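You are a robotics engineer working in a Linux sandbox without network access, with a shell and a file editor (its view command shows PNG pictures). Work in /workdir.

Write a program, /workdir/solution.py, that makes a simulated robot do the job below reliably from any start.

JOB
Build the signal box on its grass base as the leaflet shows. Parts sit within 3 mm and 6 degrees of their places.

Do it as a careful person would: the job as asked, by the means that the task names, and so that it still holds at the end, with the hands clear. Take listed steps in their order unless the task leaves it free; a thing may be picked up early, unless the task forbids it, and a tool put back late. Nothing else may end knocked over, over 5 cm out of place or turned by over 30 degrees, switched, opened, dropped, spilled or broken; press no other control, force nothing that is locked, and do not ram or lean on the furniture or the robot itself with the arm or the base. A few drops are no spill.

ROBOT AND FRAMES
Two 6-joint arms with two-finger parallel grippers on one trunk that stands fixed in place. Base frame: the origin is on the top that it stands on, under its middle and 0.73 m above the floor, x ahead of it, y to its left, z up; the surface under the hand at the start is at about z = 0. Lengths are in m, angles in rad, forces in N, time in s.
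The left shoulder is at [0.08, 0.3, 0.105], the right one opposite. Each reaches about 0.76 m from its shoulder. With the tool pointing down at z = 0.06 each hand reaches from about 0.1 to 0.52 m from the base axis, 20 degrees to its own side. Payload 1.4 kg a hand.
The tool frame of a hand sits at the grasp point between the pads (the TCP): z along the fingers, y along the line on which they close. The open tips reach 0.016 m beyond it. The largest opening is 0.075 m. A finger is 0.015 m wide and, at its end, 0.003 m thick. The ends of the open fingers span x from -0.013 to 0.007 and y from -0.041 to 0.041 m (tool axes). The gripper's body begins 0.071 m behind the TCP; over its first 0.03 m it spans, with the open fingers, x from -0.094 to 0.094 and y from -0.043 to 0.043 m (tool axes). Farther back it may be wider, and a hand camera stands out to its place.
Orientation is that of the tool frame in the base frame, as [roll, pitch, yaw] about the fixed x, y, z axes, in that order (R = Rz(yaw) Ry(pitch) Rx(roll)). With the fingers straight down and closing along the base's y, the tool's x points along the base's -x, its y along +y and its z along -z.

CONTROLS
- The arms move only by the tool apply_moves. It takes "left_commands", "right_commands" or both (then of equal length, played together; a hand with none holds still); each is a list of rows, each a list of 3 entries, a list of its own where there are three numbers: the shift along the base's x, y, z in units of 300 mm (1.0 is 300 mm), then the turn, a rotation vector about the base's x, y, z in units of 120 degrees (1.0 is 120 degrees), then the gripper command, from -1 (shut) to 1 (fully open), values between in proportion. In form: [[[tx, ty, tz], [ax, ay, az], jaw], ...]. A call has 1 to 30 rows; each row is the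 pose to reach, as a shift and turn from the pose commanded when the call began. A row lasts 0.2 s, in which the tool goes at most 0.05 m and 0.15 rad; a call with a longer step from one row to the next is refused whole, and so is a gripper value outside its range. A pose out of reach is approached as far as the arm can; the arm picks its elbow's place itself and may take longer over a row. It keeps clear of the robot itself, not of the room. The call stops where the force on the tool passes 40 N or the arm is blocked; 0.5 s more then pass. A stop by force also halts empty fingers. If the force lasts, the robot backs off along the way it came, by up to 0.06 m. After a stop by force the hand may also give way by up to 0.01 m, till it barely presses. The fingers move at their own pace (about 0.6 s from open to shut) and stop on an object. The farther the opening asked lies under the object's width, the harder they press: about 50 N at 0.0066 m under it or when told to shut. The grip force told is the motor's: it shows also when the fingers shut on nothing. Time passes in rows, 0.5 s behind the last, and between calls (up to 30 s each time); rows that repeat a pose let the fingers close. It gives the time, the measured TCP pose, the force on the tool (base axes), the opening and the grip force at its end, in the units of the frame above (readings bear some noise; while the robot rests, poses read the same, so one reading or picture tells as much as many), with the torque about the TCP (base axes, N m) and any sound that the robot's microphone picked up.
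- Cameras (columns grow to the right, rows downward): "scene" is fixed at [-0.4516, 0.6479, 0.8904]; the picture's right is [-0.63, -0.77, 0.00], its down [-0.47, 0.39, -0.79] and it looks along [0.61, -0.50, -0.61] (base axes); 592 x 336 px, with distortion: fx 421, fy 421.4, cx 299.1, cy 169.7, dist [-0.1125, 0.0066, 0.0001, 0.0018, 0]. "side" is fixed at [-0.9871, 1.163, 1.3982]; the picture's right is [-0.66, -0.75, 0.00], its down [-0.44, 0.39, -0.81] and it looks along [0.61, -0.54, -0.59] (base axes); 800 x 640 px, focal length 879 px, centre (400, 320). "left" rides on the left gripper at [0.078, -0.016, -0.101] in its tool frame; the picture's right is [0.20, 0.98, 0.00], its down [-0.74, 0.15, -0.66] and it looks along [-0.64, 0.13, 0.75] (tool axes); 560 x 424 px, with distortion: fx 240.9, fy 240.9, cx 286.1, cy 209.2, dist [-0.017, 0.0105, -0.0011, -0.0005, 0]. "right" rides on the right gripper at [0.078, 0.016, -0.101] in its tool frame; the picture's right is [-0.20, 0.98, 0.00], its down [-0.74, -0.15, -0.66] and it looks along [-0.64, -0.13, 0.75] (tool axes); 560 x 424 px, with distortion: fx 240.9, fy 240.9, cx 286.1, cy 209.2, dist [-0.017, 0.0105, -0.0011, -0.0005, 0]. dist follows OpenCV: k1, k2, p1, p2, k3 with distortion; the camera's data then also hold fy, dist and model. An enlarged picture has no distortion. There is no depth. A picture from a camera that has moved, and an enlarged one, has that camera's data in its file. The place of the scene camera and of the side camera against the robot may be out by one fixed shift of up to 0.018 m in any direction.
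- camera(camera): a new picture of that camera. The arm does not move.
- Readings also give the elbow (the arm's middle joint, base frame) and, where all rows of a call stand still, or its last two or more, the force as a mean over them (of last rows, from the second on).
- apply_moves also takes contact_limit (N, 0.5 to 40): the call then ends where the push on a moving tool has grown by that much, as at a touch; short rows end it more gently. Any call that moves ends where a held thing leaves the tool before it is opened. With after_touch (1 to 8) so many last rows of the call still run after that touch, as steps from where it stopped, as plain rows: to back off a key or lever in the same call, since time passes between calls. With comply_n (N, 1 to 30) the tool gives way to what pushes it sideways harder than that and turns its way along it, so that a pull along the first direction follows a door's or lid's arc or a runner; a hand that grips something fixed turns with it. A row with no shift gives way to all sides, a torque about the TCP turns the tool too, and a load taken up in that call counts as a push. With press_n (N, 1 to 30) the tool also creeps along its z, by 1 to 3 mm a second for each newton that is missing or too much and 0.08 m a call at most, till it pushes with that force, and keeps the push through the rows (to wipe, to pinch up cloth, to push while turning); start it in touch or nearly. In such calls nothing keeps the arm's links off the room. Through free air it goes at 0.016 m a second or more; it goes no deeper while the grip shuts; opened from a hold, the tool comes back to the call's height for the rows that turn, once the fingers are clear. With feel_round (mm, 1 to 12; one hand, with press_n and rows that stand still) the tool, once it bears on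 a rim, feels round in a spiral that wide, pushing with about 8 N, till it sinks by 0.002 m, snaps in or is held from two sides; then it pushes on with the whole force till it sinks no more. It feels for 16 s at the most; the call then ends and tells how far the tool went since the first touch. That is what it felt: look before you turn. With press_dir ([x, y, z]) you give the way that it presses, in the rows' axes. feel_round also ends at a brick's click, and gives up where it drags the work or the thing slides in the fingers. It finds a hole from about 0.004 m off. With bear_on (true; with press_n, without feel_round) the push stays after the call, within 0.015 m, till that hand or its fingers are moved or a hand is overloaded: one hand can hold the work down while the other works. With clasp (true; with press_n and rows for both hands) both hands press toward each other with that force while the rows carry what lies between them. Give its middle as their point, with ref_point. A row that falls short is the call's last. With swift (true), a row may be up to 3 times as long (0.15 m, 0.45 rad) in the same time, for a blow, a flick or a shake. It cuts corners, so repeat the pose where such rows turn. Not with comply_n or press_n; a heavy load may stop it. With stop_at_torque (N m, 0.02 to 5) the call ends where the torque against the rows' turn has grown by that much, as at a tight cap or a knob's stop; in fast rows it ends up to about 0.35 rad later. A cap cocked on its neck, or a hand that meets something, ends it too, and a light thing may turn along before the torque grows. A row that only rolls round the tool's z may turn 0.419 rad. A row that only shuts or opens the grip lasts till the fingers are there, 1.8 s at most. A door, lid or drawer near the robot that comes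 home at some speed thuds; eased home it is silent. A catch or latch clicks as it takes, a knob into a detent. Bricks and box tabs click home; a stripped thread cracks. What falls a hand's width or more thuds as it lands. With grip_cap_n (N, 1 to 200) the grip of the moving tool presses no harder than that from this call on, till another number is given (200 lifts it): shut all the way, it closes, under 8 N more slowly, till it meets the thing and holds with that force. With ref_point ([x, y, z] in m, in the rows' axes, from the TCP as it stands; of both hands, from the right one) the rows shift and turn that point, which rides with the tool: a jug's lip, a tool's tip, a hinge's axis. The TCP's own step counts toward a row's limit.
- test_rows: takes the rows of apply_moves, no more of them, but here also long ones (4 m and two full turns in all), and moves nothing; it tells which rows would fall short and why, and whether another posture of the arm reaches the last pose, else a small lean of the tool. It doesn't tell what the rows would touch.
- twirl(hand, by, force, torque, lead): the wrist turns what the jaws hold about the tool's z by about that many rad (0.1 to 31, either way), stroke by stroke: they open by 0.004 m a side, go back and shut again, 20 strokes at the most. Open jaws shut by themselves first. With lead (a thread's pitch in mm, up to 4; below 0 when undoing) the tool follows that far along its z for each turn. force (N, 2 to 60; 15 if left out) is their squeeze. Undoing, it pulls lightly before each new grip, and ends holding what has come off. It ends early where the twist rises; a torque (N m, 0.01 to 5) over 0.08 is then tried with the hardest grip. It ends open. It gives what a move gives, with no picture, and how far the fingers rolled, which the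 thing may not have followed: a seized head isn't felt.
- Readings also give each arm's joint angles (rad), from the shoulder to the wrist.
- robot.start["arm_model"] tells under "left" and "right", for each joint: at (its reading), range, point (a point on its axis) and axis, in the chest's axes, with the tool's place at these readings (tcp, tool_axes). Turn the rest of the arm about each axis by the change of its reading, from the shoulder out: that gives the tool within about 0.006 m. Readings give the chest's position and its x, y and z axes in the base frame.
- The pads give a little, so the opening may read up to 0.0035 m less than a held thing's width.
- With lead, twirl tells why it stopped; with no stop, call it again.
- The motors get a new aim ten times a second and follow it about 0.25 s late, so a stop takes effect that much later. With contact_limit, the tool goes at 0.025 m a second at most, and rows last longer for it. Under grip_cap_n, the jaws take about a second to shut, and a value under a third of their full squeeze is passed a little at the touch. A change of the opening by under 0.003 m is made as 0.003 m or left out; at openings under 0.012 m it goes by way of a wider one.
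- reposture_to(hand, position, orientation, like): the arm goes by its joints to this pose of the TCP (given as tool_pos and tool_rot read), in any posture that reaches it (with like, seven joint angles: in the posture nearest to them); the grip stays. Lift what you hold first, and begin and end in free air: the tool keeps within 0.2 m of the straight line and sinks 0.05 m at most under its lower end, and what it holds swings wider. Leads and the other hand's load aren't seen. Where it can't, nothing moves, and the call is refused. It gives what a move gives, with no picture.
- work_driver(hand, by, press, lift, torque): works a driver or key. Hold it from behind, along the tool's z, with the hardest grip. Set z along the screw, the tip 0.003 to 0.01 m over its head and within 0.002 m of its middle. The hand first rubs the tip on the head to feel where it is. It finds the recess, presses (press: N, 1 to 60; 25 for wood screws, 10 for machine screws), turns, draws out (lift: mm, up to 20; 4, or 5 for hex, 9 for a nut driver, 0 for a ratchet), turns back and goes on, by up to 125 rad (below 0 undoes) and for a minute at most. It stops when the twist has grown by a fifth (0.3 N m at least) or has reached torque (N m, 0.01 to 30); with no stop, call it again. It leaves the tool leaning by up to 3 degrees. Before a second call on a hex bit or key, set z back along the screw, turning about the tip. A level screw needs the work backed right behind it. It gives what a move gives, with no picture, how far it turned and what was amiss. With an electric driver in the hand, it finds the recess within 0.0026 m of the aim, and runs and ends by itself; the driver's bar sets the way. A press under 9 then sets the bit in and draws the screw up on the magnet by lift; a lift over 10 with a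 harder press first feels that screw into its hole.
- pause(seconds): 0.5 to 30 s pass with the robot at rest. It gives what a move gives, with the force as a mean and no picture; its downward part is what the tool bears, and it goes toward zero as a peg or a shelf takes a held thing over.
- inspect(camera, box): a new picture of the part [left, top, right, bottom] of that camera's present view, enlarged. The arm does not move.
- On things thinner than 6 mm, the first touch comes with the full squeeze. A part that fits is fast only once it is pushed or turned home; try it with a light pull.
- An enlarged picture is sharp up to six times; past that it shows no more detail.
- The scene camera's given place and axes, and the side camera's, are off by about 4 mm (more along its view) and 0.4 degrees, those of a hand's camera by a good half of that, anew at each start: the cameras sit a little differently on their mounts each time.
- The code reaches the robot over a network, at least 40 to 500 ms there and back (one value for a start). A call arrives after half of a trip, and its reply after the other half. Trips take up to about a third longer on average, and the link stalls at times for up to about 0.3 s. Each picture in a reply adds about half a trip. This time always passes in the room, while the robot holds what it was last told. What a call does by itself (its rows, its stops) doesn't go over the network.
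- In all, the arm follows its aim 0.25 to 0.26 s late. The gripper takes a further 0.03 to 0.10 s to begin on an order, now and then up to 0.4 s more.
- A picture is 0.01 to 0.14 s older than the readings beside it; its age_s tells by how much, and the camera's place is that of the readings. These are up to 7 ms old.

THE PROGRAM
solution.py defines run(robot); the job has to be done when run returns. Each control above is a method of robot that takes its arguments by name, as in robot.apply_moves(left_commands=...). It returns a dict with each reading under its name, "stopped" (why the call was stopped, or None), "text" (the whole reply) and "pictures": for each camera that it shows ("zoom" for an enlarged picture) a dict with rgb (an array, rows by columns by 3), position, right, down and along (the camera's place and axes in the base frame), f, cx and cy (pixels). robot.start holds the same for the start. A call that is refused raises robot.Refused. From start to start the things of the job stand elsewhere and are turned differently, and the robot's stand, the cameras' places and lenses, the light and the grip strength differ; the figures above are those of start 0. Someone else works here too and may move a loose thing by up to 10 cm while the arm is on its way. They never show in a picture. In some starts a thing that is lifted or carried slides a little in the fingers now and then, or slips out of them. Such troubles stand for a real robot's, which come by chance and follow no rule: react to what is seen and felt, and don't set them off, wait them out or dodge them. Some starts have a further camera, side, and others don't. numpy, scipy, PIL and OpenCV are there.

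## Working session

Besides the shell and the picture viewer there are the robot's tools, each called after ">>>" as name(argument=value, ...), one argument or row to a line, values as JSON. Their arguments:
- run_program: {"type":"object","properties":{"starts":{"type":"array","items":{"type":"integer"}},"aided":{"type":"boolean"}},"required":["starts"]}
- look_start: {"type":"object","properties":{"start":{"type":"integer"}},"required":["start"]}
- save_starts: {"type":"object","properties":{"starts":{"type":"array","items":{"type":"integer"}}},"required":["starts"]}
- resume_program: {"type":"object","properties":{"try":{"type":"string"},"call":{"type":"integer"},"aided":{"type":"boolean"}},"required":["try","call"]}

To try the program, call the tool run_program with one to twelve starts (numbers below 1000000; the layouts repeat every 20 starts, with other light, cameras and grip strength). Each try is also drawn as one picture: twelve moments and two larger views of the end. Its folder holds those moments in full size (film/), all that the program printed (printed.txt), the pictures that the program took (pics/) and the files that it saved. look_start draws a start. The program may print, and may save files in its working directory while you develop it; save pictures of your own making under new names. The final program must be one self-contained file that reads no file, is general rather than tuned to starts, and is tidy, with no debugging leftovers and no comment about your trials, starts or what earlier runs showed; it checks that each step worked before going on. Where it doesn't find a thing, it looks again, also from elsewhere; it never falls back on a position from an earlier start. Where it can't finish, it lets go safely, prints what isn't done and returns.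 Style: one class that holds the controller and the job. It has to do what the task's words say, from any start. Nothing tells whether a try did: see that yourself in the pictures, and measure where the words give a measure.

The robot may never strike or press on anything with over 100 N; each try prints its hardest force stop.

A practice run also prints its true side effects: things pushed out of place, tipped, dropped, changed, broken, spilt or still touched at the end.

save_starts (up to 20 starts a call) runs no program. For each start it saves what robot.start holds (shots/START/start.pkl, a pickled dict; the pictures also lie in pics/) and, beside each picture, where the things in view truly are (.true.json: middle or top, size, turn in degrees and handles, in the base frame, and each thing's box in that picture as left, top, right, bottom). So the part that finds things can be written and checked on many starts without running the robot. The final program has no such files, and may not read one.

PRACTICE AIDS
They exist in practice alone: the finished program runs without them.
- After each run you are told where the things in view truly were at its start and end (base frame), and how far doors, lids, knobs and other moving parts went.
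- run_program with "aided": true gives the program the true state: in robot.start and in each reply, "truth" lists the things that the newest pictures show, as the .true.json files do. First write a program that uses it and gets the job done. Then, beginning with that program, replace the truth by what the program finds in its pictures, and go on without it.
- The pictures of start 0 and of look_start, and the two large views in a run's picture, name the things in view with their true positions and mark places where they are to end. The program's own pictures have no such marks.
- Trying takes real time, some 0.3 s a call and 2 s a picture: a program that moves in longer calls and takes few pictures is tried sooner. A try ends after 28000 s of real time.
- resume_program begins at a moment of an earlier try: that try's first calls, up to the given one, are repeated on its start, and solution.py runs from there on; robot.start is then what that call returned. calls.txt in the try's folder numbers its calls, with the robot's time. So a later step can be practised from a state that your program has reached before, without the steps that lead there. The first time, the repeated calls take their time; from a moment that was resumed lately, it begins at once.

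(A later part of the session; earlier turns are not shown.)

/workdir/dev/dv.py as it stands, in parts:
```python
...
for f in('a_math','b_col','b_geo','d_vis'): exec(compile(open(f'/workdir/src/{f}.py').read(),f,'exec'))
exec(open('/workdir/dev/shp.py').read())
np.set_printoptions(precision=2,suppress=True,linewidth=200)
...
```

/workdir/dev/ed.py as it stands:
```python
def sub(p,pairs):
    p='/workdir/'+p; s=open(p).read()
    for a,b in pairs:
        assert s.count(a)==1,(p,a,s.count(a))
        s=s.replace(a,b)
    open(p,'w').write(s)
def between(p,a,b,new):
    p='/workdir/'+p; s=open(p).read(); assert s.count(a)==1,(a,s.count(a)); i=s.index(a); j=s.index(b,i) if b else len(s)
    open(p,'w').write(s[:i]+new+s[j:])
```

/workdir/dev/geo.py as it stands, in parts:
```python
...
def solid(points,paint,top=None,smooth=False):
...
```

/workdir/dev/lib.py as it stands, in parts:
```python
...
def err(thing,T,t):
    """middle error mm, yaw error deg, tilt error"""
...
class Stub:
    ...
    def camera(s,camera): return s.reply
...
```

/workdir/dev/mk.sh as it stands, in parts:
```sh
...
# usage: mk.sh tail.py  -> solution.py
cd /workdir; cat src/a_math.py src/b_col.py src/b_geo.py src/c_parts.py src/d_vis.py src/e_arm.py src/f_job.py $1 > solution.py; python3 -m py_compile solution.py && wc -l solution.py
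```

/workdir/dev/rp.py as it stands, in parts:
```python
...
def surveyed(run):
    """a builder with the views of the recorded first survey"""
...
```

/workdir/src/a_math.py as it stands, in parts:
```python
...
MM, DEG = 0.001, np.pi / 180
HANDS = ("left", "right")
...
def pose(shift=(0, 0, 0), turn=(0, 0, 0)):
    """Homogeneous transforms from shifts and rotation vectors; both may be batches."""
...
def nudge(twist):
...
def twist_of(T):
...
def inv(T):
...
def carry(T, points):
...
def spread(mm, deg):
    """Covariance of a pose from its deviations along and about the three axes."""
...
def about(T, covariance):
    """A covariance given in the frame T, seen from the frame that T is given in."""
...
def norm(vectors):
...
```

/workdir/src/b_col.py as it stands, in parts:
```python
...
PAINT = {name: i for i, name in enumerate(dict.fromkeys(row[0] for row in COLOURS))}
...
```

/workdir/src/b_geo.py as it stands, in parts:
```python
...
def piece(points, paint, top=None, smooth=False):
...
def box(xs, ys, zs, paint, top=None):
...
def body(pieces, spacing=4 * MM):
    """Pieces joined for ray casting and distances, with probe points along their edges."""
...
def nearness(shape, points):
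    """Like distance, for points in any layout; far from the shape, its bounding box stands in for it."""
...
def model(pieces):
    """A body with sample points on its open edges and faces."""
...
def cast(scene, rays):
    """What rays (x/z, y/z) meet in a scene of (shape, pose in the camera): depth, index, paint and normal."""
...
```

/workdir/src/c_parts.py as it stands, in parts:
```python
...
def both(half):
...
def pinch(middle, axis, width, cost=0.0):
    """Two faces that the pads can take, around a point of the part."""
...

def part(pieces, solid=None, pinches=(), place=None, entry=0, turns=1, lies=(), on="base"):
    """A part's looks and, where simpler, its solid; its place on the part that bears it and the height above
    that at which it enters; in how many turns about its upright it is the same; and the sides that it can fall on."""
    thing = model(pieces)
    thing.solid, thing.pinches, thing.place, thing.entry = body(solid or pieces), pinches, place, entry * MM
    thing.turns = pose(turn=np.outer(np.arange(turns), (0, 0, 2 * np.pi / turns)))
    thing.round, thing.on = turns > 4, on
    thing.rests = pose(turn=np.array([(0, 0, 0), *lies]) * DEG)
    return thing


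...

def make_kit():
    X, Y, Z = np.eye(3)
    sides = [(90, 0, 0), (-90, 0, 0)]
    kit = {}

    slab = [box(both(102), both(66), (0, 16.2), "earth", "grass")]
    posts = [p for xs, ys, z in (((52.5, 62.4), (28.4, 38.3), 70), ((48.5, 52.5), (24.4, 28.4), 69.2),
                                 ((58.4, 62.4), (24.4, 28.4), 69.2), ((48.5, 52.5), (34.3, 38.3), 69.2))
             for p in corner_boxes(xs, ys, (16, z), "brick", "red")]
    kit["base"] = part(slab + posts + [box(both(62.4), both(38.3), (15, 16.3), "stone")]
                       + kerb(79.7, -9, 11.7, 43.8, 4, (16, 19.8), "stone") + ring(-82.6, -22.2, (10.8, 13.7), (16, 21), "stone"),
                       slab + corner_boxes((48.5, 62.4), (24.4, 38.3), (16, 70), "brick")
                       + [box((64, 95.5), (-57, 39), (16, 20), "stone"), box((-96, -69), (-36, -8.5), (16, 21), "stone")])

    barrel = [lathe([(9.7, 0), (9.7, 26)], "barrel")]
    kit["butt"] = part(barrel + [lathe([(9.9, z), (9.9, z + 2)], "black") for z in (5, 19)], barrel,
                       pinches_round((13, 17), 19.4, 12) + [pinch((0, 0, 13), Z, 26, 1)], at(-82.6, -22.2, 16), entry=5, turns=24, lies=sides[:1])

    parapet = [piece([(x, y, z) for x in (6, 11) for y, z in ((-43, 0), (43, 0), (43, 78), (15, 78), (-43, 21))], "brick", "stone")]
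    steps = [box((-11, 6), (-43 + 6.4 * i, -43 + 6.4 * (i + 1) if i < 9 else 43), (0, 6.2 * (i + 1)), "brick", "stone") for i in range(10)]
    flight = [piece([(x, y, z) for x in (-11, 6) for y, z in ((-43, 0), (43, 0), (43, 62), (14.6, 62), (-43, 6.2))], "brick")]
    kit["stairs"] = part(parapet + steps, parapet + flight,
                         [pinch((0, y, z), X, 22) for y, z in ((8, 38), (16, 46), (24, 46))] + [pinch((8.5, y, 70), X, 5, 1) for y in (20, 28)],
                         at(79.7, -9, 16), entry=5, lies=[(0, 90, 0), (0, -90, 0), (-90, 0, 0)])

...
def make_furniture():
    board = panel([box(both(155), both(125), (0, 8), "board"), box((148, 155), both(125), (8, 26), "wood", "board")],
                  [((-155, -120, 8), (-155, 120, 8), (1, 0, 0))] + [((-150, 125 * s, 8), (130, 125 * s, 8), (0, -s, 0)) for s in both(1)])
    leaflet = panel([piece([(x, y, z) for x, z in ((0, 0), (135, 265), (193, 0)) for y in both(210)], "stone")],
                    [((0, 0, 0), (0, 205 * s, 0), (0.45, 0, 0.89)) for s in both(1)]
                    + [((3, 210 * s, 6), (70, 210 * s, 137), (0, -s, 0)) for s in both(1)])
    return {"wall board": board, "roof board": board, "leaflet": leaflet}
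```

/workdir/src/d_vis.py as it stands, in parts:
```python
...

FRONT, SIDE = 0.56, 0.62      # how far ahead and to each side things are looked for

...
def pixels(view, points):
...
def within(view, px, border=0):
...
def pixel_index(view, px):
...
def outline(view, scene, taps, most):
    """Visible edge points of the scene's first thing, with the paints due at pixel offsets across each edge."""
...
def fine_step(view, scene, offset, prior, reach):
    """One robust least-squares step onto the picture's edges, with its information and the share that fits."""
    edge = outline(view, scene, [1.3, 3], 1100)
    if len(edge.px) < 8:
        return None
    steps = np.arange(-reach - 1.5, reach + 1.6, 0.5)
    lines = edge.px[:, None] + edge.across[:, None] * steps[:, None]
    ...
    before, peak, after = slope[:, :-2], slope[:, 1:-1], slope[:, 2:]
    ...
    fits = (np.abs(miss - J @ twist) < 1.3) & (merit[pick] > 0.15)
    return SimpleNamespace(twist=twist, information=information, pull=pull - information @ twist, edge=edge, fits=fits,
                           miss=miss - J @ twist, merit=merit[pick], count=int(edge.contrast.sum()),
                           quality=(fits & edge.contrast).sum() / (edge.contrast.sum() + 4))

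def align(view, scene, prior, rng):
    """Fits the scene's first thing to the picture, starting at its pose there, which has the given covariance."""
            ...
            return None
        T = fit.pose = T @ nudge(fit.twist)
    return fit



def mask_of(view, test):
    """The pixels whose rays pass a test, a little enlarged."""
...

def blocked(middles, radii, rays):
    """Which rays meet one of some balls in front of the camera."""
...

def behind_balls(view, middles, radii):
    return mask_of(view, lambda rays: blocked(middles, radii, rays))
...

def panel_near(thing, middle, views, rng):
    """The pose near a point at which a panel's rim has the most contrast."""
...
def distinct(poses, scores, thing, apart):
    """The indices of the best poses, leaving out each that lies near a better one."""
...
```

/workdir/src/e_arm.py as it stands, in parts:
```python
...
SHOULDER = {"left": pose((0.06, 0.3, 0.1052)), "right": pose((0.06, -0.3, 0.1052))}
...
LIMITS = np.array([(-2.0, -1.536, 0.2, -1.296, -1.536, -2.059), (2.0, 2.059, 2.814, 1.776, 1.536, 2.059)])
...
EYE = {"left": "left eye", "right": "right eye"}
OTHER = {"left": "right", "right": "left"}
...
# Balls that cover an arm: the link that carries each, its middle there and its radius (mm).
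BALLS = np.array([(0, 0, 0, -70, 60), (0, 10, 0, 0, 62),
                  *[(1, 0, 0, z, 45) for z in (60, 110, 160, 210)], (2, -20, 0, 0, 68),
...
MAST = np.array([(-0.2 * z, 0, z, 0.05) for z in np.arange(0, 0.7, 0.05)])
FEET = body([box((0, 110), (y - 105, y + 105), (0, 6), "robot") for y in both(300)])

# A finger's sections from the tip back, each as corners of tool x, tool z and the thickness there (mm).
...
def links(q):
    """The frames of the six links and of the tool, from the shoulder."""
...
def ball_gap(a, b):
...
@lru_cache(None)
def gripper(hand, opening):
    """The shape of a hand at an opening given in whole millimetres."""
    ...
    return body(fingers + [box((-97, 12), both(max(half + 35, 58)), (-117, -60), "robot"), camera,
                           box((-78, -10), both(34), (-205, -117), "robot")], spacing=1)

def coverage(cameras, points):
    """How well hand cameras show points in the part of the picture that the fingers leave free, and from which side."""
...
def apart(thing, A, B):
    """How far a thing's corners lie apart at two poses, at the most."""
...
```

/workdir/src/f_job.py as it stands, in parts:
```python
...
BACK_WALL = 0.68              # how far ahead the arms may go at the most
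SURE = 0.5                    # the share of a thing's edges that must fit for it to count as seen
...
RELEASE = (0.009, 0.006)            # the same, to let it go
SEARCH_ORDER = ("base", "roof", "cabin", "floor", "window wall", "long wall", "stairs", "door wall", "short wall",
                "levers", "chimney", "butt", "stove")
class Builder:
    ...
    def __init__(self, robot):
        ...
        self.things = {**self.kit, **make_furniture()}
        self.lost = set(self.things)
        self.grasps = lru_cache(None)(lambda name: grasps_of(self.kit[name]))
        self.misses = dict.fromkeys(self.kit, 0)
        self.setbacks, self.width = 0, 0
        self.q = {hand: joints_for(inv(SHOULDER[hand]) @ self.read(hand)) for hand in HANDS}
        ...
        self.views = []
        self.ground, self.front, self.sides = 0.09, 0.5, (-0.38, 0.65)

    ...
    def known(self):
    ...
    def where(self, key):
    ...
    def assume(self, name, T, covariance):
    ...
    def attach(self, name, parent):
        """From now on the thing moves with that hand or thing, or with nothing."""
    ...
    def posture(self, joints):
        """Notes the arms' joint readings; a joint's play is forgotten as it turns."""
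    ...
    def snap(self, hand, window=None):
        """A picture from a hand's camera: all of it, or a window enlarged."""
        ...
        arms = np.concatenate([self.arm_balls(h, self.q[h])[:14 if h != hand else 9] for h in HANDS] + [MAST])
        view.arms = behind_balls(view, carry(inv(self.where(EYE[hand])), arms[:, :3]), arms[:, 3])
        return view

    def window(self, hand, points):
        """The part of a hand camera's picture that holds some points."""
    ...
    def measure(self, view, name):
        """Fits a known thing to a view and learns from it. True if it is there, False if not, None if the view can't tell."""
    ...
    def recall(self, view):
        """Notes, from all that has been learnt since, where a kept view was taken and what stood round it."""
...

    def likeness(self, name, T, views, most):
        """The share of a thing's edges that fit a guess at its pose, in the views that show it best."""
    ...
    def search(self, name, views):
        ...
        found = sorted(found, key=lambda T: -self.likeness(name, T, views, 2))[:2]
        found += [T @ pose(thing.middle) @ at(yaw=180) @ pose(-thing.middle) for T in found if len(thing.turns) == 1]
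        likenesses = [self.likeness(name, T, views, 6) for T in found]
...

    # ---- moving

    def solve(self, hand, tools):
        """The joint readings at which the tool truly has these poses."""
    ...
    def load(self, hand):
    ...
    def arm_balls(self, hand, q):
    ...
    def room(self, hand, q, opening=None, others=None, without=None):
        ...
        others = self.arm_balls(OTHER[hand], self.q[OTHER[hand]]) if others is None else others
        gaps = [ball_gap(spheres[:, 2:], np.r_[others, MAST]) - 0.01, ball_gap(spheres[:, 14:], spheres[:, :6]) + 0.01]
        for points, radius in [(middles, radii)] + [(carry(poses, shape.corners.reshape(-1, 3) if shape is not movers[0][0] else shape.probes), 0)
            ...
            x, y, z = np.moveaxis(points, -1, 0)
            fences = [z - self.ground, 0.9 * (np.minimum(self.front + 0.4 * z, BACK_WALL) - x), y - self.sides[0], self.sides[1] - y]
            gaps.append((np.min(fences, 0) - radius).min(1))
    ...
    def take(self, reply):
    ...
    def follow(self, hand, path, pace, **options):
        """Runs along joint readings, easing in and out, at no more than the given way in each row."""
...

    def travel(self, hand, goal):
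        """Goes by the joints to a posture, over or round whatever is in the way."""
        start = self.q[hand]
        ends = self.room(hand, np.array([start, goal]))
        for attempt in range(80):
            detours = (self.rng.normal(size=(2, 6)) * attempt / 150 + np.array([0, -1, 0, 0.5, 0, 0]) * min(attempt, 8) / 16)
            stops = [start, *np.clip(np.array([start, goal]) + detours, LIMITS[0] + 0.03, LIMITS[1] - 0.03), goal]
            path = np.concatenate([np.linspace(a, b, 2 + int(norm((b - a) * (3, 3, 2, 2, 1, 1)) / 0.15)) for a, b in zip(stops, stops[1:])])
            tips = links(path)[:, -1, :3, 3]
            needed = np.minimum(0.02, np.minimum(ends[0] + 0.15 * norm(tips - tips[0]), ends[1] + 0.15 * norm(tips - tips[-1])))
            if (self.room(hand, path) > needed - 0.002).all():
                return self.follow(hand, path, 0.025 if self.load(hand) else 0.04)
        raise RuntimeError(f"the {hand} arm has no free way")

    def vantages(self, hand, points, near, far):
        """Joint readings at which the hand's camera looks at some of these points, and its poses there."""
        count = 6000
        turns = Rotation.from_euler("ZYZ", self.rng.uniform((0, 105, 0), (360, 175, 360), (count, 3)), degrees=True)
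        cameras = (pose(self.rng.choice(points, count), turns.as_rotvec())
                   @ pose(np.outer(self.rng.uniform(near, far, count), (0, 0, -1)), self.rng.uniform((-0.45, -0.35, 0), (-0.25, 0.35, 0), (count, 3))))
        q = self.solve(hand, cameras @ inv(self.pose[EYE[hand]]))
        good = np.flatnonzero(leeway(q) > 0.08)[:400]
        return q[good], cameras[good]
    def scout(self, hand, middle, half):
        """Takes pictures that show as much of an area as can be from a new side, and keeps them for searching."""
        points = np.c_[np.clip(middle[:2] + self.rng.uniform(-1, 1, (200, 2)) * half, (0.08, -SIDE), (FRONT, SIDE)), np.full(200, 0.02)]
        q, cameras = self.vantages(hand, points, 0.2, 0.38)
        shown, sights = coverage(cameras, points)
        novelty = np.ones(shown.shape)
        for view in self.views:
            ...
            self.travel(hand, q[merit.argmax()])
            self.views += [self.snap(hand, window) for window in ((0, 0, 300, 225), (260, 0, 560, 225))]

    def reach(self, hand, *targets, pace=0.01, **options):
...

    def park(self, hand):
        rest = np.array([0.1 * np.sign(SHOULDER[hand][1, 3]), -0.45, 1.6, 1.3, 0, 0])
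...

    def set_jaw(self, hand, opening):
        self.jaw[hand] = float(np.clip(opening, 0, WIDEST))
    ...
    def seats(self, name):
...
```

View /workdir/pics/a.png

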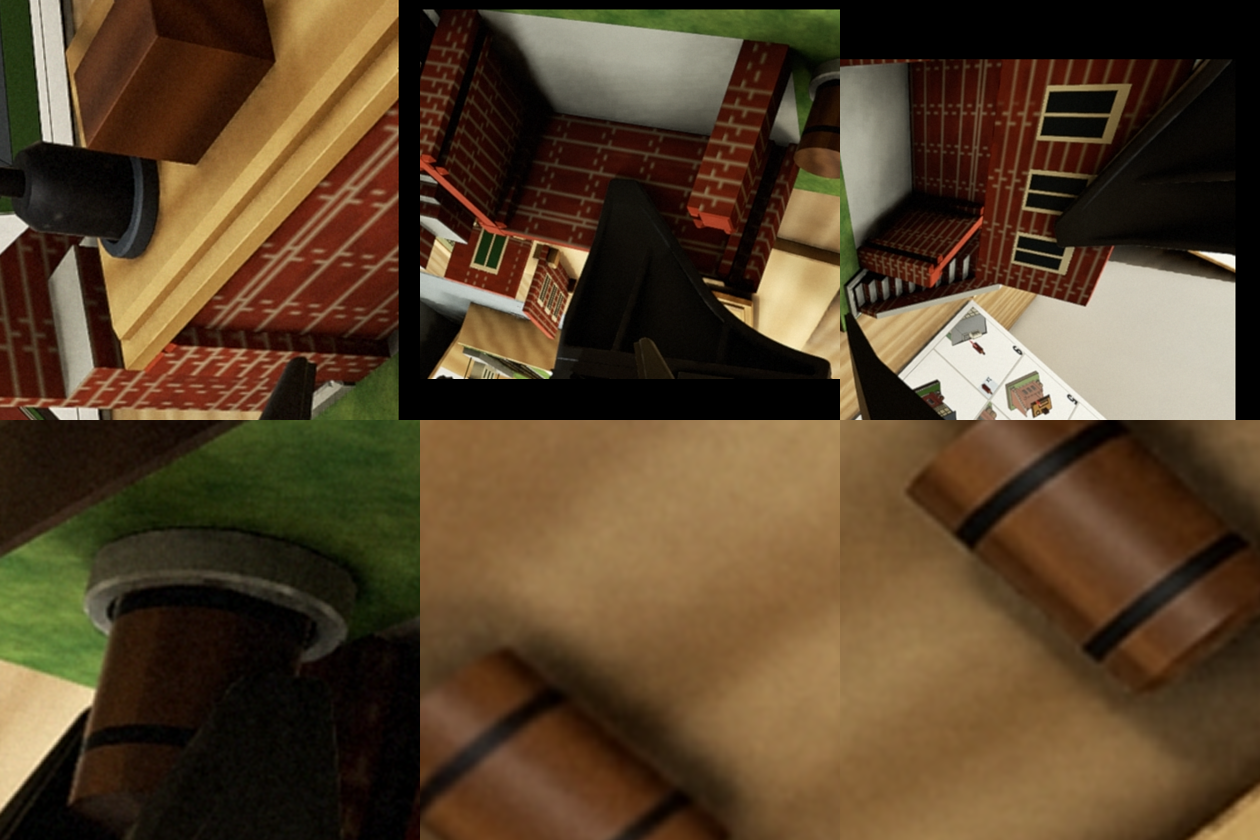

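```bash
cd /workdir/dev && cp -r ../src /tmp/src_018 && cat > /tmp/e.py <<'EOF'
import sys; sys.path.insert(0,'/workdir/dev')
from ed import *
# ---- parts
between('src/c_parts.py','def part(','def make_kit','''def part(pieces, solid=None, pinches=(), place=None, entry=0, turns=1, reversible=False, lies=(), on="base"):
    """A part's looks and, where simpler, its solid; its place on the part that bears it and the height above that at
    which it enters; in how many turns about its upright it is the same, and whether upside down; the sides it can fall on."""
    thing = model(pieces)
    thing.solid, thing.pinches, thing.place, thing.entry = body(solid or pieces), pinches, place, entry * MM
    thing.round, thing.on = turns > 4, on
    thing.rests = pose(turn=np.array([(0, 0, 0), *lies]) * DEG)
    thing.half_turns = pose(thing.middle) @ pose(turn=np.pi * np.eye(3)) @ pose(-thing.middle)
    thing.twins = pose(turn=np.outer(np.arange(turns), (0, 0, 2 * np.pi / turns)))
    if reversible:
        thing.twins = np.r_[thing.twins, thing.twins @ thing.half_turns[0]]
    return thing


def wall(half, place, openings=()):
    slab = [box(both(half), both(2.5), (0, 54), "brick", "red")]
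    trim = [decal for x, w, z0, z1, paint in openings for decal in (
        box((x - w, x + w), both(2.6), (z0, z1), "cream"),
        box((x - w + 1.5, x + w - 1.5), both(2.7), (z0 + 1.5 * (z0 > 0), z1 - 3.4), paint))]
    faces = [pinch((x, 0, z), (0, 1, 0), 5, abs(x) / 20) for x in (-12, 0, 12) for z in (36, 44)]
    edges = [pinch((x, y, 27), (0, 0, 1), 54) for x in both(min(half - 10, 24)) for y in both(1)]
    ends = [pinch((0, y, 27), (1, 0, 0), 55) for y in both(1) if half < 30]
    return part(slab + trim, slab, faces + edges + ends, place, entry=54, turns=2, lies=[(90, 0, 0)])


''')
sub('src/c_parts.py',[
('entry=5, turns=24, lies=sides[:1])','entry=5, turns=24, reversible=True, lies=sides[:1])'),
('''    return {"wall board": board, "roof board": board, "leaflet": leaflet}''',
'''    plates = [box((24, 96), (y - 100, y + 100), (0, 4), "robot") for y in both(300)]
    columns = [[(60 + 40 * np.cos(a), y + 40 * np.sin(a), z) for z in (60, 0, 145) for a in np.arange(8) * np.pi / 4] for y in both(300)]
    shunned = [piece([*plate.points / MM, *column[:8]], "robot") for plate, column in zip(plates, columns)]
    columns = [piece(column, "robot") for column in columns]
    return {"wall board": board, "roof board": board, "leaflet": leaflet, "feet": part(plates + columns, shunned + columns)}'''),
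])
# ---- arm
sub('src/e_arm.py',[
('[(0, 0, 0, -70, 60), (0, 10, 0, 0, 62),','[(0, 0, 0, -50, 42), (0, 10, 0, 0, 56),'),
('''FEET = body([box((0, 110), (y - 105, y + 105), (0, 6), "robot") for y in both(300)])\n''',''),
('def gripper(hand, opening):','def gripper(hand, opening, spacing=1.0):'),
('"robot")], spacing=1)','"robot")], spacing)'),
])
# ---- vision
sub('src/d_vis.py',[
('FRONT, SIDE = 0.56, 0.62      # how far ahead and to each side things are looked for','FRONT = 0.56                  # how far ahead things are looked for'),
('''        T = fit.pose = T @ nudge(fit.twist)
    return fit


''','''        T = fit.pose = T @ nudge(fit.twist)
    return fit

'''),
('''    return SimpleNamespace(twist=twist, information=information, pull=pull - information @ twist, edge=edge, fits=fits,
                           miss=miss - J @ twist, merit=merit[pick], count=int(edge.contrast.sum()),
                           quality''','''    return SimpleNamespace(twist=twist, information=information, edge=edge, fits=fits,
                           quality'''),
('thing.turns','thing.twins'),
])
between('src/d_vis.py','def mask_of(','def blocked(','''def coarse_rays(view):
    """The rays of every third pixel, and a function that spreads what they meet over all pixels."""
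    grid = np.stack(np.meshgrid(*(np.arange(1, size, 3) for size in view.size)), -1)

    def mask(hits, rim=0):
        hits = cv2.dilate(hits.reshape(grid.shape[:2]).astype("f4"), np.ones((2 * rim + 1, 2 * rim + 1)))
        return cv2.resize(hits, view.size.tolist()).ravel() > 0.1

    return (grid.reshape(-1, 2) - view.centre) / view.f, mask


''')
between('src/d_vis.py','def behind_balls(','def panel_near(','''def account(view, hiding, bearing, sides):
    """Notes which pixels are free to show something new, being on the bench and not of a thing that hides it,
    and how well the bare wood, or a thing that may bear it, accounts for their colours."""
    rays, mask = coarse_rays(view)
    _, index, paints, _ = cast(hiding + bearing, rays)
    world = np.c_[rays, np.ones(len(rays))] @ view.camera[:3, :3].T
    x, y, _ = (view.camera[:3, 3] + world * (view.camera[2, 3] / np.maximum(-world[:, 2:], 1e-3))).T
    borne, off = index >= len(hiding), (x > FRONT + 0.02) | (x < 0) | (y < sides[0]) | (y > sides[1])
    view.clear = ~(view.arms | mask((index >= 0) & ~borne))
    view.free = view.clear & ~mask(off & ~borne)
    cells = view.cells.ravel()
    view.usual = np.maximum(view.table[cells[:, None], [PAINT["wood"], PAINT["board"]]].max(1), -1)
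    for paint in np.unique(paints[borne]):
        near = mask(borne & (paints == paint), 1)
        view.usual[near] = np.maximum(view.usual[near], view.table[cells[near], paint])


def support(view, px, paints):
    """Which pixels are free, and how much more they speak for these paints than for what is usual there."""
    index = pixel_index(view, px)
    votes = view.table.ravel()[view.cells.ravel()[index] * len(PAINT) + paints] - view.usual[index]
    return view.free[index] & within(view, px), np.maximum(votes, -0.8)


def level_poses(spots):
    """Poses from rows of x, y, z and yaw."""
    return pose(spots[..., :3], spots[..., 3:4] * (0, 0, 1))


def guesses(thing, rest, views, rng, highest, lean):
    """Poses at which a thing agrees best with the views' colours, the best first. It rests on a given side,
    up to some height above the table, and leans by about so much."""
    normals, paints = thing.skin.normals @ rest[:3, :3].T, thing.skin.paints
    weights = ((normals[:, 2] > -0.5 - lean) & (paints != PAINT["board"])) / np.sqrt(np.bincount(paints)[paints])
    used = rng.choice(len(paints), 120, p=weights / weights.sum())
    rest = pose(-np.r_[carry(rest, thing.skin.points[used]).mean(0)[:2], carry(rest, thing.solid.probes)[:, 2].min()]) @ rest
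    points, normals, paints = carry(rest, thing.skin.points[used]).astype("f4"), normals[used].astype("f4"), paints[used]

    def placed(spots):
        return level_poses(spots) @ pose(turn=spots[:, [4, 5, 5]] * (1, 1, 0))

    def score(spots):
        total, poses = 0, placed(spots)
        for view in views:
            T = (inv(view.camera) @ poses).astype("f4")
            seen = carry(T, points)
            facing = -np.einsum("nik,nik->ni", normals @ T[:, :3, :3].transpose(0, 2, 1), seen)
            free, votes = support(view, pixels(view, seen), paints)
            weights = free * np.maximum(facing, 0) / np.einsum("nik,nik->ni", seen, seen)
            total += weights.sum(1) * np.log1p((weights * votes).sum(1) / (weights.sum(1) + 1e-6))
        corners = carry(poses @ rest, thing.box)
        return total - 1e6 * (np.maximum(corners[..., 0].max(1) - FRONT, 0) + np.maximum(-corners[..., 2].min(1) - 0.006, 0))

    seeds = []
    for view in views:
        px, sample = rng.uniform(0, view.size, (40000, 2)), rng.integers(len(used), size=40000)
        hot = np.multiply(*support(view, px, paints[sample])) > 1.5
        rays = np.c_[(px[hot] - view.centre) / view.f, np.ones(hot.sum())] @ view.camera[:3, :3].T
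        spots = np.c_[np.zeros((len(rays), 2)), highest * rng.random(len(rays)) ** 3, rng.uniform(-np.pi, np.pi, len(rays)),
                      lean * rng.normal(size=(len(rays), 2))]
        local = carry(placed(spots), points[sample[hot], None])[:, 0]
        hits = view.camera[:3, 3] + rays * ((local[:, 2] - view.camera[2, 3]) / np.minimum(rays[:, 2], -1e-3))[:, None]
        seeds.append(np.c_[(hits - local)[:, :2], spots[:, 2:]])
    seeds = rng.permutation(np.concatenate(seeds))[:4000]
    if not len(seeds):
        return []
    size = norm(thing.half)
    spots = seeds[distinct(placed(seeds) @ rest, score(seeds), thing, 0.6 * size)]
    for step in np.geomspace(0.25 * size + 2 * MM, MM, 16 if lean else 8):
        turn = 1.5 * step / size
        steps = rng.normal(size=(len(spots), 28, 6)) * (step, step, min(step, highest / 6), turn, turn * bool(lean), turn * bool(lean))
        steps[:, :4] = np.outer(np.arange(4), (0, 0, 0, np.pi / 2, 0, 0))
        steps[:, 4:10, :2] = np.c_[np.cos(spots[:, 3]), np.sin(spots[:, 3])][:, None] * rng.normal(size=(len(spots), 6, 1)) * size / 2
        tried = spots[:, None] + steps
        tried[..., 2] = tried[..., 2].clip(0, highest)
        scores = score(tried.reshape(-1, 6)).reshape(len(spots), -1)
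        spots = tried[np.arange(len(spots)), scores.argmax(1)]
    poses = placed(spots) @ rest
    return list(poses[distinct(poses, scores.max(1), thing, 0.3 * size)])


''')
# ---- job: looking
sub('src/f_job.py',[
('''        view.arms = behind_balls(view, carry(inv(self.where(EYE[hand])), arms[:, :3]), arms[:, 3])
''','''        rays, mask = coarse_rays(view)
        view.arms = mask(blocked(carry(inv(self.where(EYE[hand])), arms[:, :3]), arms[:, 3], rays))
'''),
('''        self.lost = set(self.things)
''','''        self.lost = set(self.things) - {"feet"}
'''),
('self.setbacks, self.width = 0, 0','self.setbacks, self.width = 0, dict.fromkeys(HANDS, 0)'),
('''        self.ground, self.front, self.sides = 0.09, 0.5, (-0.38, 0.65)''','''        self.ground, self.front, self.sides = 0.09, 0.5, (-0.41, 0.6)'''),
('y - self.sides[0], self.sides[1] - y]','y - self.sides[0] - 0.03, self.sides[1] + 0.15 - y]'),
('ball_gap(spheres[:, 14:], spheres[:, :6]) + 0.01]','ball_gap(spheres[:, 14:18], spheres[:, 2:6]) + 0.01]'),
])
between('src/f_job.py','    def likeness(','    # ---- moving','''    def likeness(self, name, T, views, most, lean):
        """Refines a guess at a part's pose in the views that show it best. Returns the share of its edges that fit, and the pose."""
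        thing = self.things[name]
        riders = [(self.things[rider], self.pose[rider]) for rider in self.kit if self.parent[rider] == name]

        def scene(view):
            return [(shape, inv(view.camera) @ T @ P) for shape, P in [(thing, np.eye(4))] + riders] + view.around

        middle = pose(thing.middle, twist_of(inv(T))[3:])
        prior, slack = about(middle, spread(3, (lean, lean, 6))), about(middle, spread(2, 2.5 if name == "base" else 0.7))
        counts = np.array([outline(view, scene(view), [1.3, 3], 2000).contrast.sum() for view in views])
        fitting, due = 0, 20
        for i in np.argsort(-counts)[:min(most, (counts >= 12).sum())]:
            fit = align(views[i], scene(views[i]), prior + slack, self.rng)
            weights = np.where(fit.edge.contrast, 1, 0.5) if fit else np.ones(counts[i])
            fitting, due = fitting + (weights @ fit.fits if fit else 0), due + weights.sum()
            if fit and fit.quality > 0.4:
                information = np.linalg.solve(np.eye(6) + fit.information @ slack, fit.information)
                prior = inv(inv(prior) + information)
                T = T @ nudge(prior @ information @ twist_of(inv(T) @ views[i].camera @ fit.pose))
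        return fitting / due, T

    def fits_in(self, name, T):
        """Whether a part could be at a pose without being inside another."""
        points = carry(T, self.things[name].skin.points[:200])
        return all((nearness(self.things[other].solid, carry(inv(self.where(other)), points)) < MM).mean() < 0.35
                   for other in self.known() if other in self.kit)

    def search(self, name, views, fallen):
        """How well a part fits the views at best, on any side and anywhere, and its pose there. One that has fallen may lean or lie on others."""
        thing = self.things[name]
        ways = [(0.13, 0), (0.13, 0.5)] if fallen else [(0.018, 0)]
        found = [self.likeness(name, T, views, 2, 0.5 + 12 * lean) for rest in thing.rests for highest, lean in ways
                 for T in [T for T in guesses(thing, rest, views, self.rng, highest, lean) if self.fits_in(name, T)][:4]]
        found = [T for _, T in sorted(found, key=lambda entry: -entry[0])[:2]]
        found += [T @ turn for T in found[:1 + (not fallen)] for turn in thing.half_turns[2 * (not fallen):]
                  if apart(thing, turn, thing.twins).min() > MM]
        found += [self.where(name), self.seats(name)[0]] if fallen else []
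        found = [self.likeness(name, T, views, 6, 0.5 + 2 * fallen) for T in found]
        return max([entry for entry in found if self.fits_in(name, entry[1])], key=lambda entry: entry[0], default=(0, None))

    def adopt(self, name, T, views, fallen=False):
        """Takes a pose for a part's and refines it, and the arms' errors with it, in the views."""
        thing, lean = self.things[name], 3 if fallen else 0.7
        if name == "base":
            T = level_poses(np.r_[T[:2, 3], 0, np.arctan2(T[1, 0], T[0, 0])])
        doubt = spread((30, 30, 0.3), (0.1, 0.1, 10)) if name == "base" else spread(4, (lean, lean, 0.2 / norm(thing.half)))
        self.assume(name, T, about(pose(thing.middle, twist_of(inv(T))[3:]), doubt))
        self.misses[name] = 0
        for view in views:
            self.posture(view.q)
            self.measure(view, name)

    def uncover(self, fallen=False):
        """Works out what in the kept views isn't known yet; what has fallen may lie on the other parts."""
        for view in self.views:
            self.recall(view)
            bearers = [self.things[name] for name in (self.kit if fallen else ())] + [self.things["wall board"]]
            bearing = [any(shape is bearer for bearer in bearers) for shape, _ in view.around]
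            account(view, *([entry for entry, bears in zip(view.around, bearing) if bears == side] for side in (False, True)), self.sides)

    def find(self, names, least, fallen=False):
        """Searches the kept views for those of some parts that are lost. Returns the likely places of any that aren't found."""
        hints, news = [], True
        for name in sorted(self.lost & set(names), key=SEARCH_ORDER.index):
            if news:
                self.uncover(fallen)
            likeness, T = self.search(name, self.views, fallen)
            news = likeness > least
            if news:
                self.adopt(name, T, self.views, fallen)
            elif likeness > 0.25:
                hints.append(carry(T, self.things[name].middle[None])[0])
        self.take({})
        return hints

    def blind_spot(self, tried):
        """The place on the bench that the kept views show worst, apart from those tried."""
        points = self.rng.uniform((0.08, self.sides[0] + 0.06, 0.015), (FRONT - 0.03, self.sides[1] - 0.06, 0.015), (3000, 3))
        seen = 3 * (norm(points[:, None, :2] - np.reshape(tried, (-1, 3))[:, :2]) < 0.1).sum(1) + 0.3 * norm(points - (0.28, 0, 0))
        for name in self.known():
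            seen += 9 * (nearness(self.things[name].solid, carry(inv(self.where(name)), points)) < 4 * MM)
        for view in self.views:
            px = pixels(view, carry(inv(view.camera), points))
            seen += coverage(view.camera, points)[0] * within(view, px) * view.free[pixel_index(view, px)]
        return points[seen.argmin()]

    def seek(self, names, hints, fallen=False):
        """Looks for parts till all are found: closely where they seem to be, and where the bench hasn't been seen."""
        tried = []
        for attempt in range(10):
            if not self.lost & set(names):
                return
            fresh = [hint for hint in hints if (norm(np.reshape(tried, (-1, 3)) - hint) < 0.03).sum() < 2]
            for middle in fresh:
                self.study(middle, 0.04)
            tried += fresh
            for _ in range(2 * bool(attempt or not fresh)):
                tried.append(self.blind_spot(tried))
                self.study(tried[-1], 0.07)
            hints = self.find(names, max(0.6 - 0.025 * attempt, 0.45), fallen)
        if self.lost & set(names):
            raise RuntimeError("can't find the " + ", ".join(self.lost & set(names)))

    def study(self, middle, half):
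        """Looks at a place from two sides, with the nearer hand that is free."""
        hand = "left" if middle[1] > 0.03 else "right"
        hand = OTHER[hand] if self.load(hand) else hand
        self.park(OTHER[hand])
        for _ in range(2):
            self.scout(hand, middle, (half, half))
        self.uncover()

    def find_panel(self, name, near):
        self.lost.add(name)
        self.uncover()
        self.assume(name, panel_near(self.things[name], near, self.views, self.rng), 0)
        self.take({})

    def survey(self):
        """Looks over the bench, tunes both arms on the base, and finds the leaflet, the parts and their boards."""
        for hand in HANDS:
            self.park(hand)
        for hand in HANDS:
            side = np.sign(SHOULDER[hand][1, 3])
            for middle, half in [((0.3, 0), (0.1, 0.12))] * 2 + [((0.3, 0.23 * side), (0.21, 0.32))] * 5 + [((0.54, 0.2 * side), (0.04, 0.2))]:
                self.scout(hand, middle, half)
            self.park(hand)
        self.discover()

    def discover(self):
        self.uncover()
        self.views.sort(key=lambda view: -(view.free & (self.table[view.cells.ravel(), PAINT["grass"]] > 1)).sum() / view.f ** 2)
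        for view in self.views[:6]:
            likeness, T = self.search("base", [view], False)
            if likeness > SURE:
                self.adopt("base", T, self.views)
                break
        self.find_panel("leaflet", (0.52, self.where("base")[1, 3]))
        self.lost.add("base")
        self.find(self.kit, 0.6)
        for board, names in BOARDS.items():
            self.seek(names, self.find(names, 0.6))
            self.find_panel(board, np.mean([self.where(name)[:3, 3] for name in names], 0))
            self.sides = self.where("wall board")[1, 3] + np.array(BENCH)
        self.seek(self.kit, self.find(self.kit, 0.6))
        self.ground, self.front = 0, BACK_WALL

    def refind(self, name, fallen):
        """Looks anew for a part that isn't where it was, with the arms kept above it."""
        last = self.where(name)
        tallest = max(carry(self.where(n), self.things[n].box)[:, 2].max() for n in self.kit if name in (n, self.parent[n]))
        self.attach(name, None)
        self.lost.add(name)
        self.views, self.ground = [], min(tallest, 0.11)
        for _ in range(2):
            self.study(last[:3, 3], 0.11)
        self.seek([name], self.find([name], 0.6, fallen), fallen)
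        self.ground = 0

''')
sub('src/f_job.py',[
('''SEARCH_ORDER =''','''BENCH = (-0.84, 0.32)         # how far the bench goes to each side of the wall board
BOARDS = {"wall board": ("window wall", "short wall", "floor", "levers"), "roof board": ("roof", "cabin", "stairs")}
SEARCH_ORDER ='''),
('''        points = np.c_[np.clip(middle[:2] + self.rng.uniform(-1, 1, (200, 2)) * half, (0.08, -SIDE), (FRONT, SIDE)), np.full(200, 0.02)]
        q, cameras = self.vantages(hand, points, 0.2, 0.38)
        shown, sights = coverage(cameras, points)
''','''        points = middle[:2] + self.rng.uniform(-1, 1, (200, 2)) * half
        points = np.c_[np.clip(points, (0.06, self.sides[0] - 0.1), (FRONT, self.sides[1])), np.full(200, 0.02)]
        q, cameras = self.vantages(hand, points, 0.2, 0.38)
        shown, sights = coverage(cameras, points)
        shown *= nearness(self.things["feet"], points + np.array([-0.02, 0.03, 0.07, 0.12])[:, None, None, None] * sights).min(0) > 0
'''),
('''            self.views += [self.snap(hand, window) for window in ((0, 0, 300, 225), (260, 0, 560, 225))]
''','''            windows = [self.window(hand, points)] if max(half) < 0.05 else [(0, 0, 300, 225), (260, 0, 560, 225)]
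            self.views += [self.snap(hand, window) for window in windows]
'''),
])
between('src/f_job.py','    def travel(','    def vantages(','''    def travel(self, hand, goal):
        """Goes by the joints to a posture, over or round whatever is in the way: detours are tried, and the best is bettered."""
        ends = np.array([self.q[hand], goal])
        clear, least, best = self.room(hand, ends), np.inf, None
        for attempt in range(500):
            if attempt < 10 or attempt % 3 == 0:
                stops = ends + self.rng.normal(size=(2, 6)) * min(attempt / 150, 0.6) + np.array([0, -1, 0, 0.5, 0, 0]) * (attempt % 10) / 16
            else:
                stops = best + self.rng.normal(size=(2, 6)) * self.rng.choice((0.04, 0.1, 0.25))
            corners = [ends[0], *np.clip(stops, LIMITS[0] + 0.03, LIMITS[1] - 0.03), goal]
            path = np.concatenate([np.linspace(a, b, 2 + int(norm((b - a) * (3, 3, 2, 2, 1, 1)) / 0.15)) for a, b in zip(corners, corners[1:])])
            tips = links(path)[:, -1, :3, 3]
            easing = 1 / (1 + (attempt / 250) ** 2)
            needed = np.minimum(0.004 + 0.016 * easing, (clear + 0.15 * easing * norm(tips[:, None] - tips[[0, -1]])).min(1))
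            lack = needed - 0.002 - self.room(hand, path)
            if lack.max() < 0:
                return self.follow(hand, path, 0.025 if self.load(hand) else 0.04)
            if (cost := norm(np.maximum(lack, 0)) + 5e-5 * len(path)) < least:
                least, best = cost, stops
        raise RuntimeError(f"the {hand} arm has no free way")

''')
between('src/f_job.py','    def park(','    def set_jaw(','''    def park(self, hand, coming=()):
        """Draws an arm back, out of the other's way, also at joint readings that this is about to have."""
        side, other = np.sign(SHOULDER[hand][1, 3]), OTHER[hand]
        rests = np.array([(swing * side, *bends, 1.3, 0, 0) for bends in ((-0.45, 1.6), (-0.85, 1.3)) for swing in (0.1, -0.1, 0.5, 0.9)])
        room = self.room(hand, rests, others=self.arm_balls(other, np.array([self.q[other], *coming])).reshape(-1, 4))
        rest = rests[np.argmax(np.minimum(room, 0.025))]
        if np.abs(self.q[hand] - rest).max() > 0.1:
            self.travel(hand, rest)

''')
EOF
python3 /tmp/e.py && cat > t34.py <<'EOF'
from rp import *
class NoMove(Exception): pass
def study(*a): raise NoMove()
for run in sys.argv[1:]:
    b,tr=surveyed(run); t0=time.time(); S=b.search; res={}
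    def search(name,views,fallen):
        l,T=S(name,views,fallen)
        if len(views)>1:
            e=err(b.kit[name],T,tr[name]) if T is not None and name in tr and tr[name]['tilt']<30 else (np.r_[(carry(T,b.kit[name].middle[None])[0]-tr[name]['centre'])*1000,0,0] if T is not None and name in tr else np.ones(5)*99)
            if name=='butt': e[4]=0
            res.setdefault(name,[]).append('%.2f%s'%(l,'X' if abs(e[:3]).max()>25 or abs(e[3:]).max()>20 else '~' if abs(e[3:]).max()>4 else ''))
        return l,T
    b.search=search; b.seek=lambda *a: None
    try: b.discover()
    except Exception as e: print('EXC',repr(e)); import traceback; traceback.print_exc(limit=-2)
    print(run[-2:],' '.join('%s:%s'%(n[:3],'/'.join(v)) for n,v in res.items()),'%.0fs'%(time.time()-t0),flush=True)
EOF
cat > par.sh <<'EOF'
#!/bin/bash
# par.sh script args... : splits the arguments over two processes
export OMP_NUM_THREADS=1; s=$1; shift; a=(); b=(); i=0
for x in "$@"; do if ((i++ % 2)); then b+=("$x"); else a+=("$x"); fi; done
python3 $s "${a[@]}" > /tmp/par_a 2>&1 & python3 $s "${b[@]}" > /tmp/par_b 2>&1; wait; cat /tmp/par_a /tmp/par_b | tail -${N:-40} | cut -c1-${W:-260}
EOF
chmod +x par.sh; sed -i 's/thing.turns/thing.twins[:24]/' lib.py; ./par.sh t34.py 018_start46 018_start47 018_start53 018_start57
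```

```text
46 bas:0.89 roo:0.93 cab:0.81 flo:0.85 win:0.87 lon:0.84 sta:0.94 doo:0.73 sho:0.84 lev:0.86 chi:0.71 but:0.85 sto:0.80 106s
53 bas:0.92 roo:0.93 cab:0.76 flo:0.84 win:0.91 lon:0.85 sta:0.92 doo:0.80 sho:0.79 lev:0.81 chi:0.66 but:0.75 sto:0.86 98s
47 bas:0.92 roo:0.13X/0.82 cab:0.05X/0.79 flo:0.74 win:0.84 lon:0.87 sta:0.29X/0.82 doo:0.80 sho:0.85 lev:0.77 chi:0.76 but:0.17X/0.38 sto:0.76 135s
57 bas:0.92 roo:0.92 cab:0.73 flo:0.78 win:0.87 lon:0.82 sta:0.91 doo:0.80 sho:0.79 lev:0.78 chi:0.65 but:0.72 sto:0.85 94s
```

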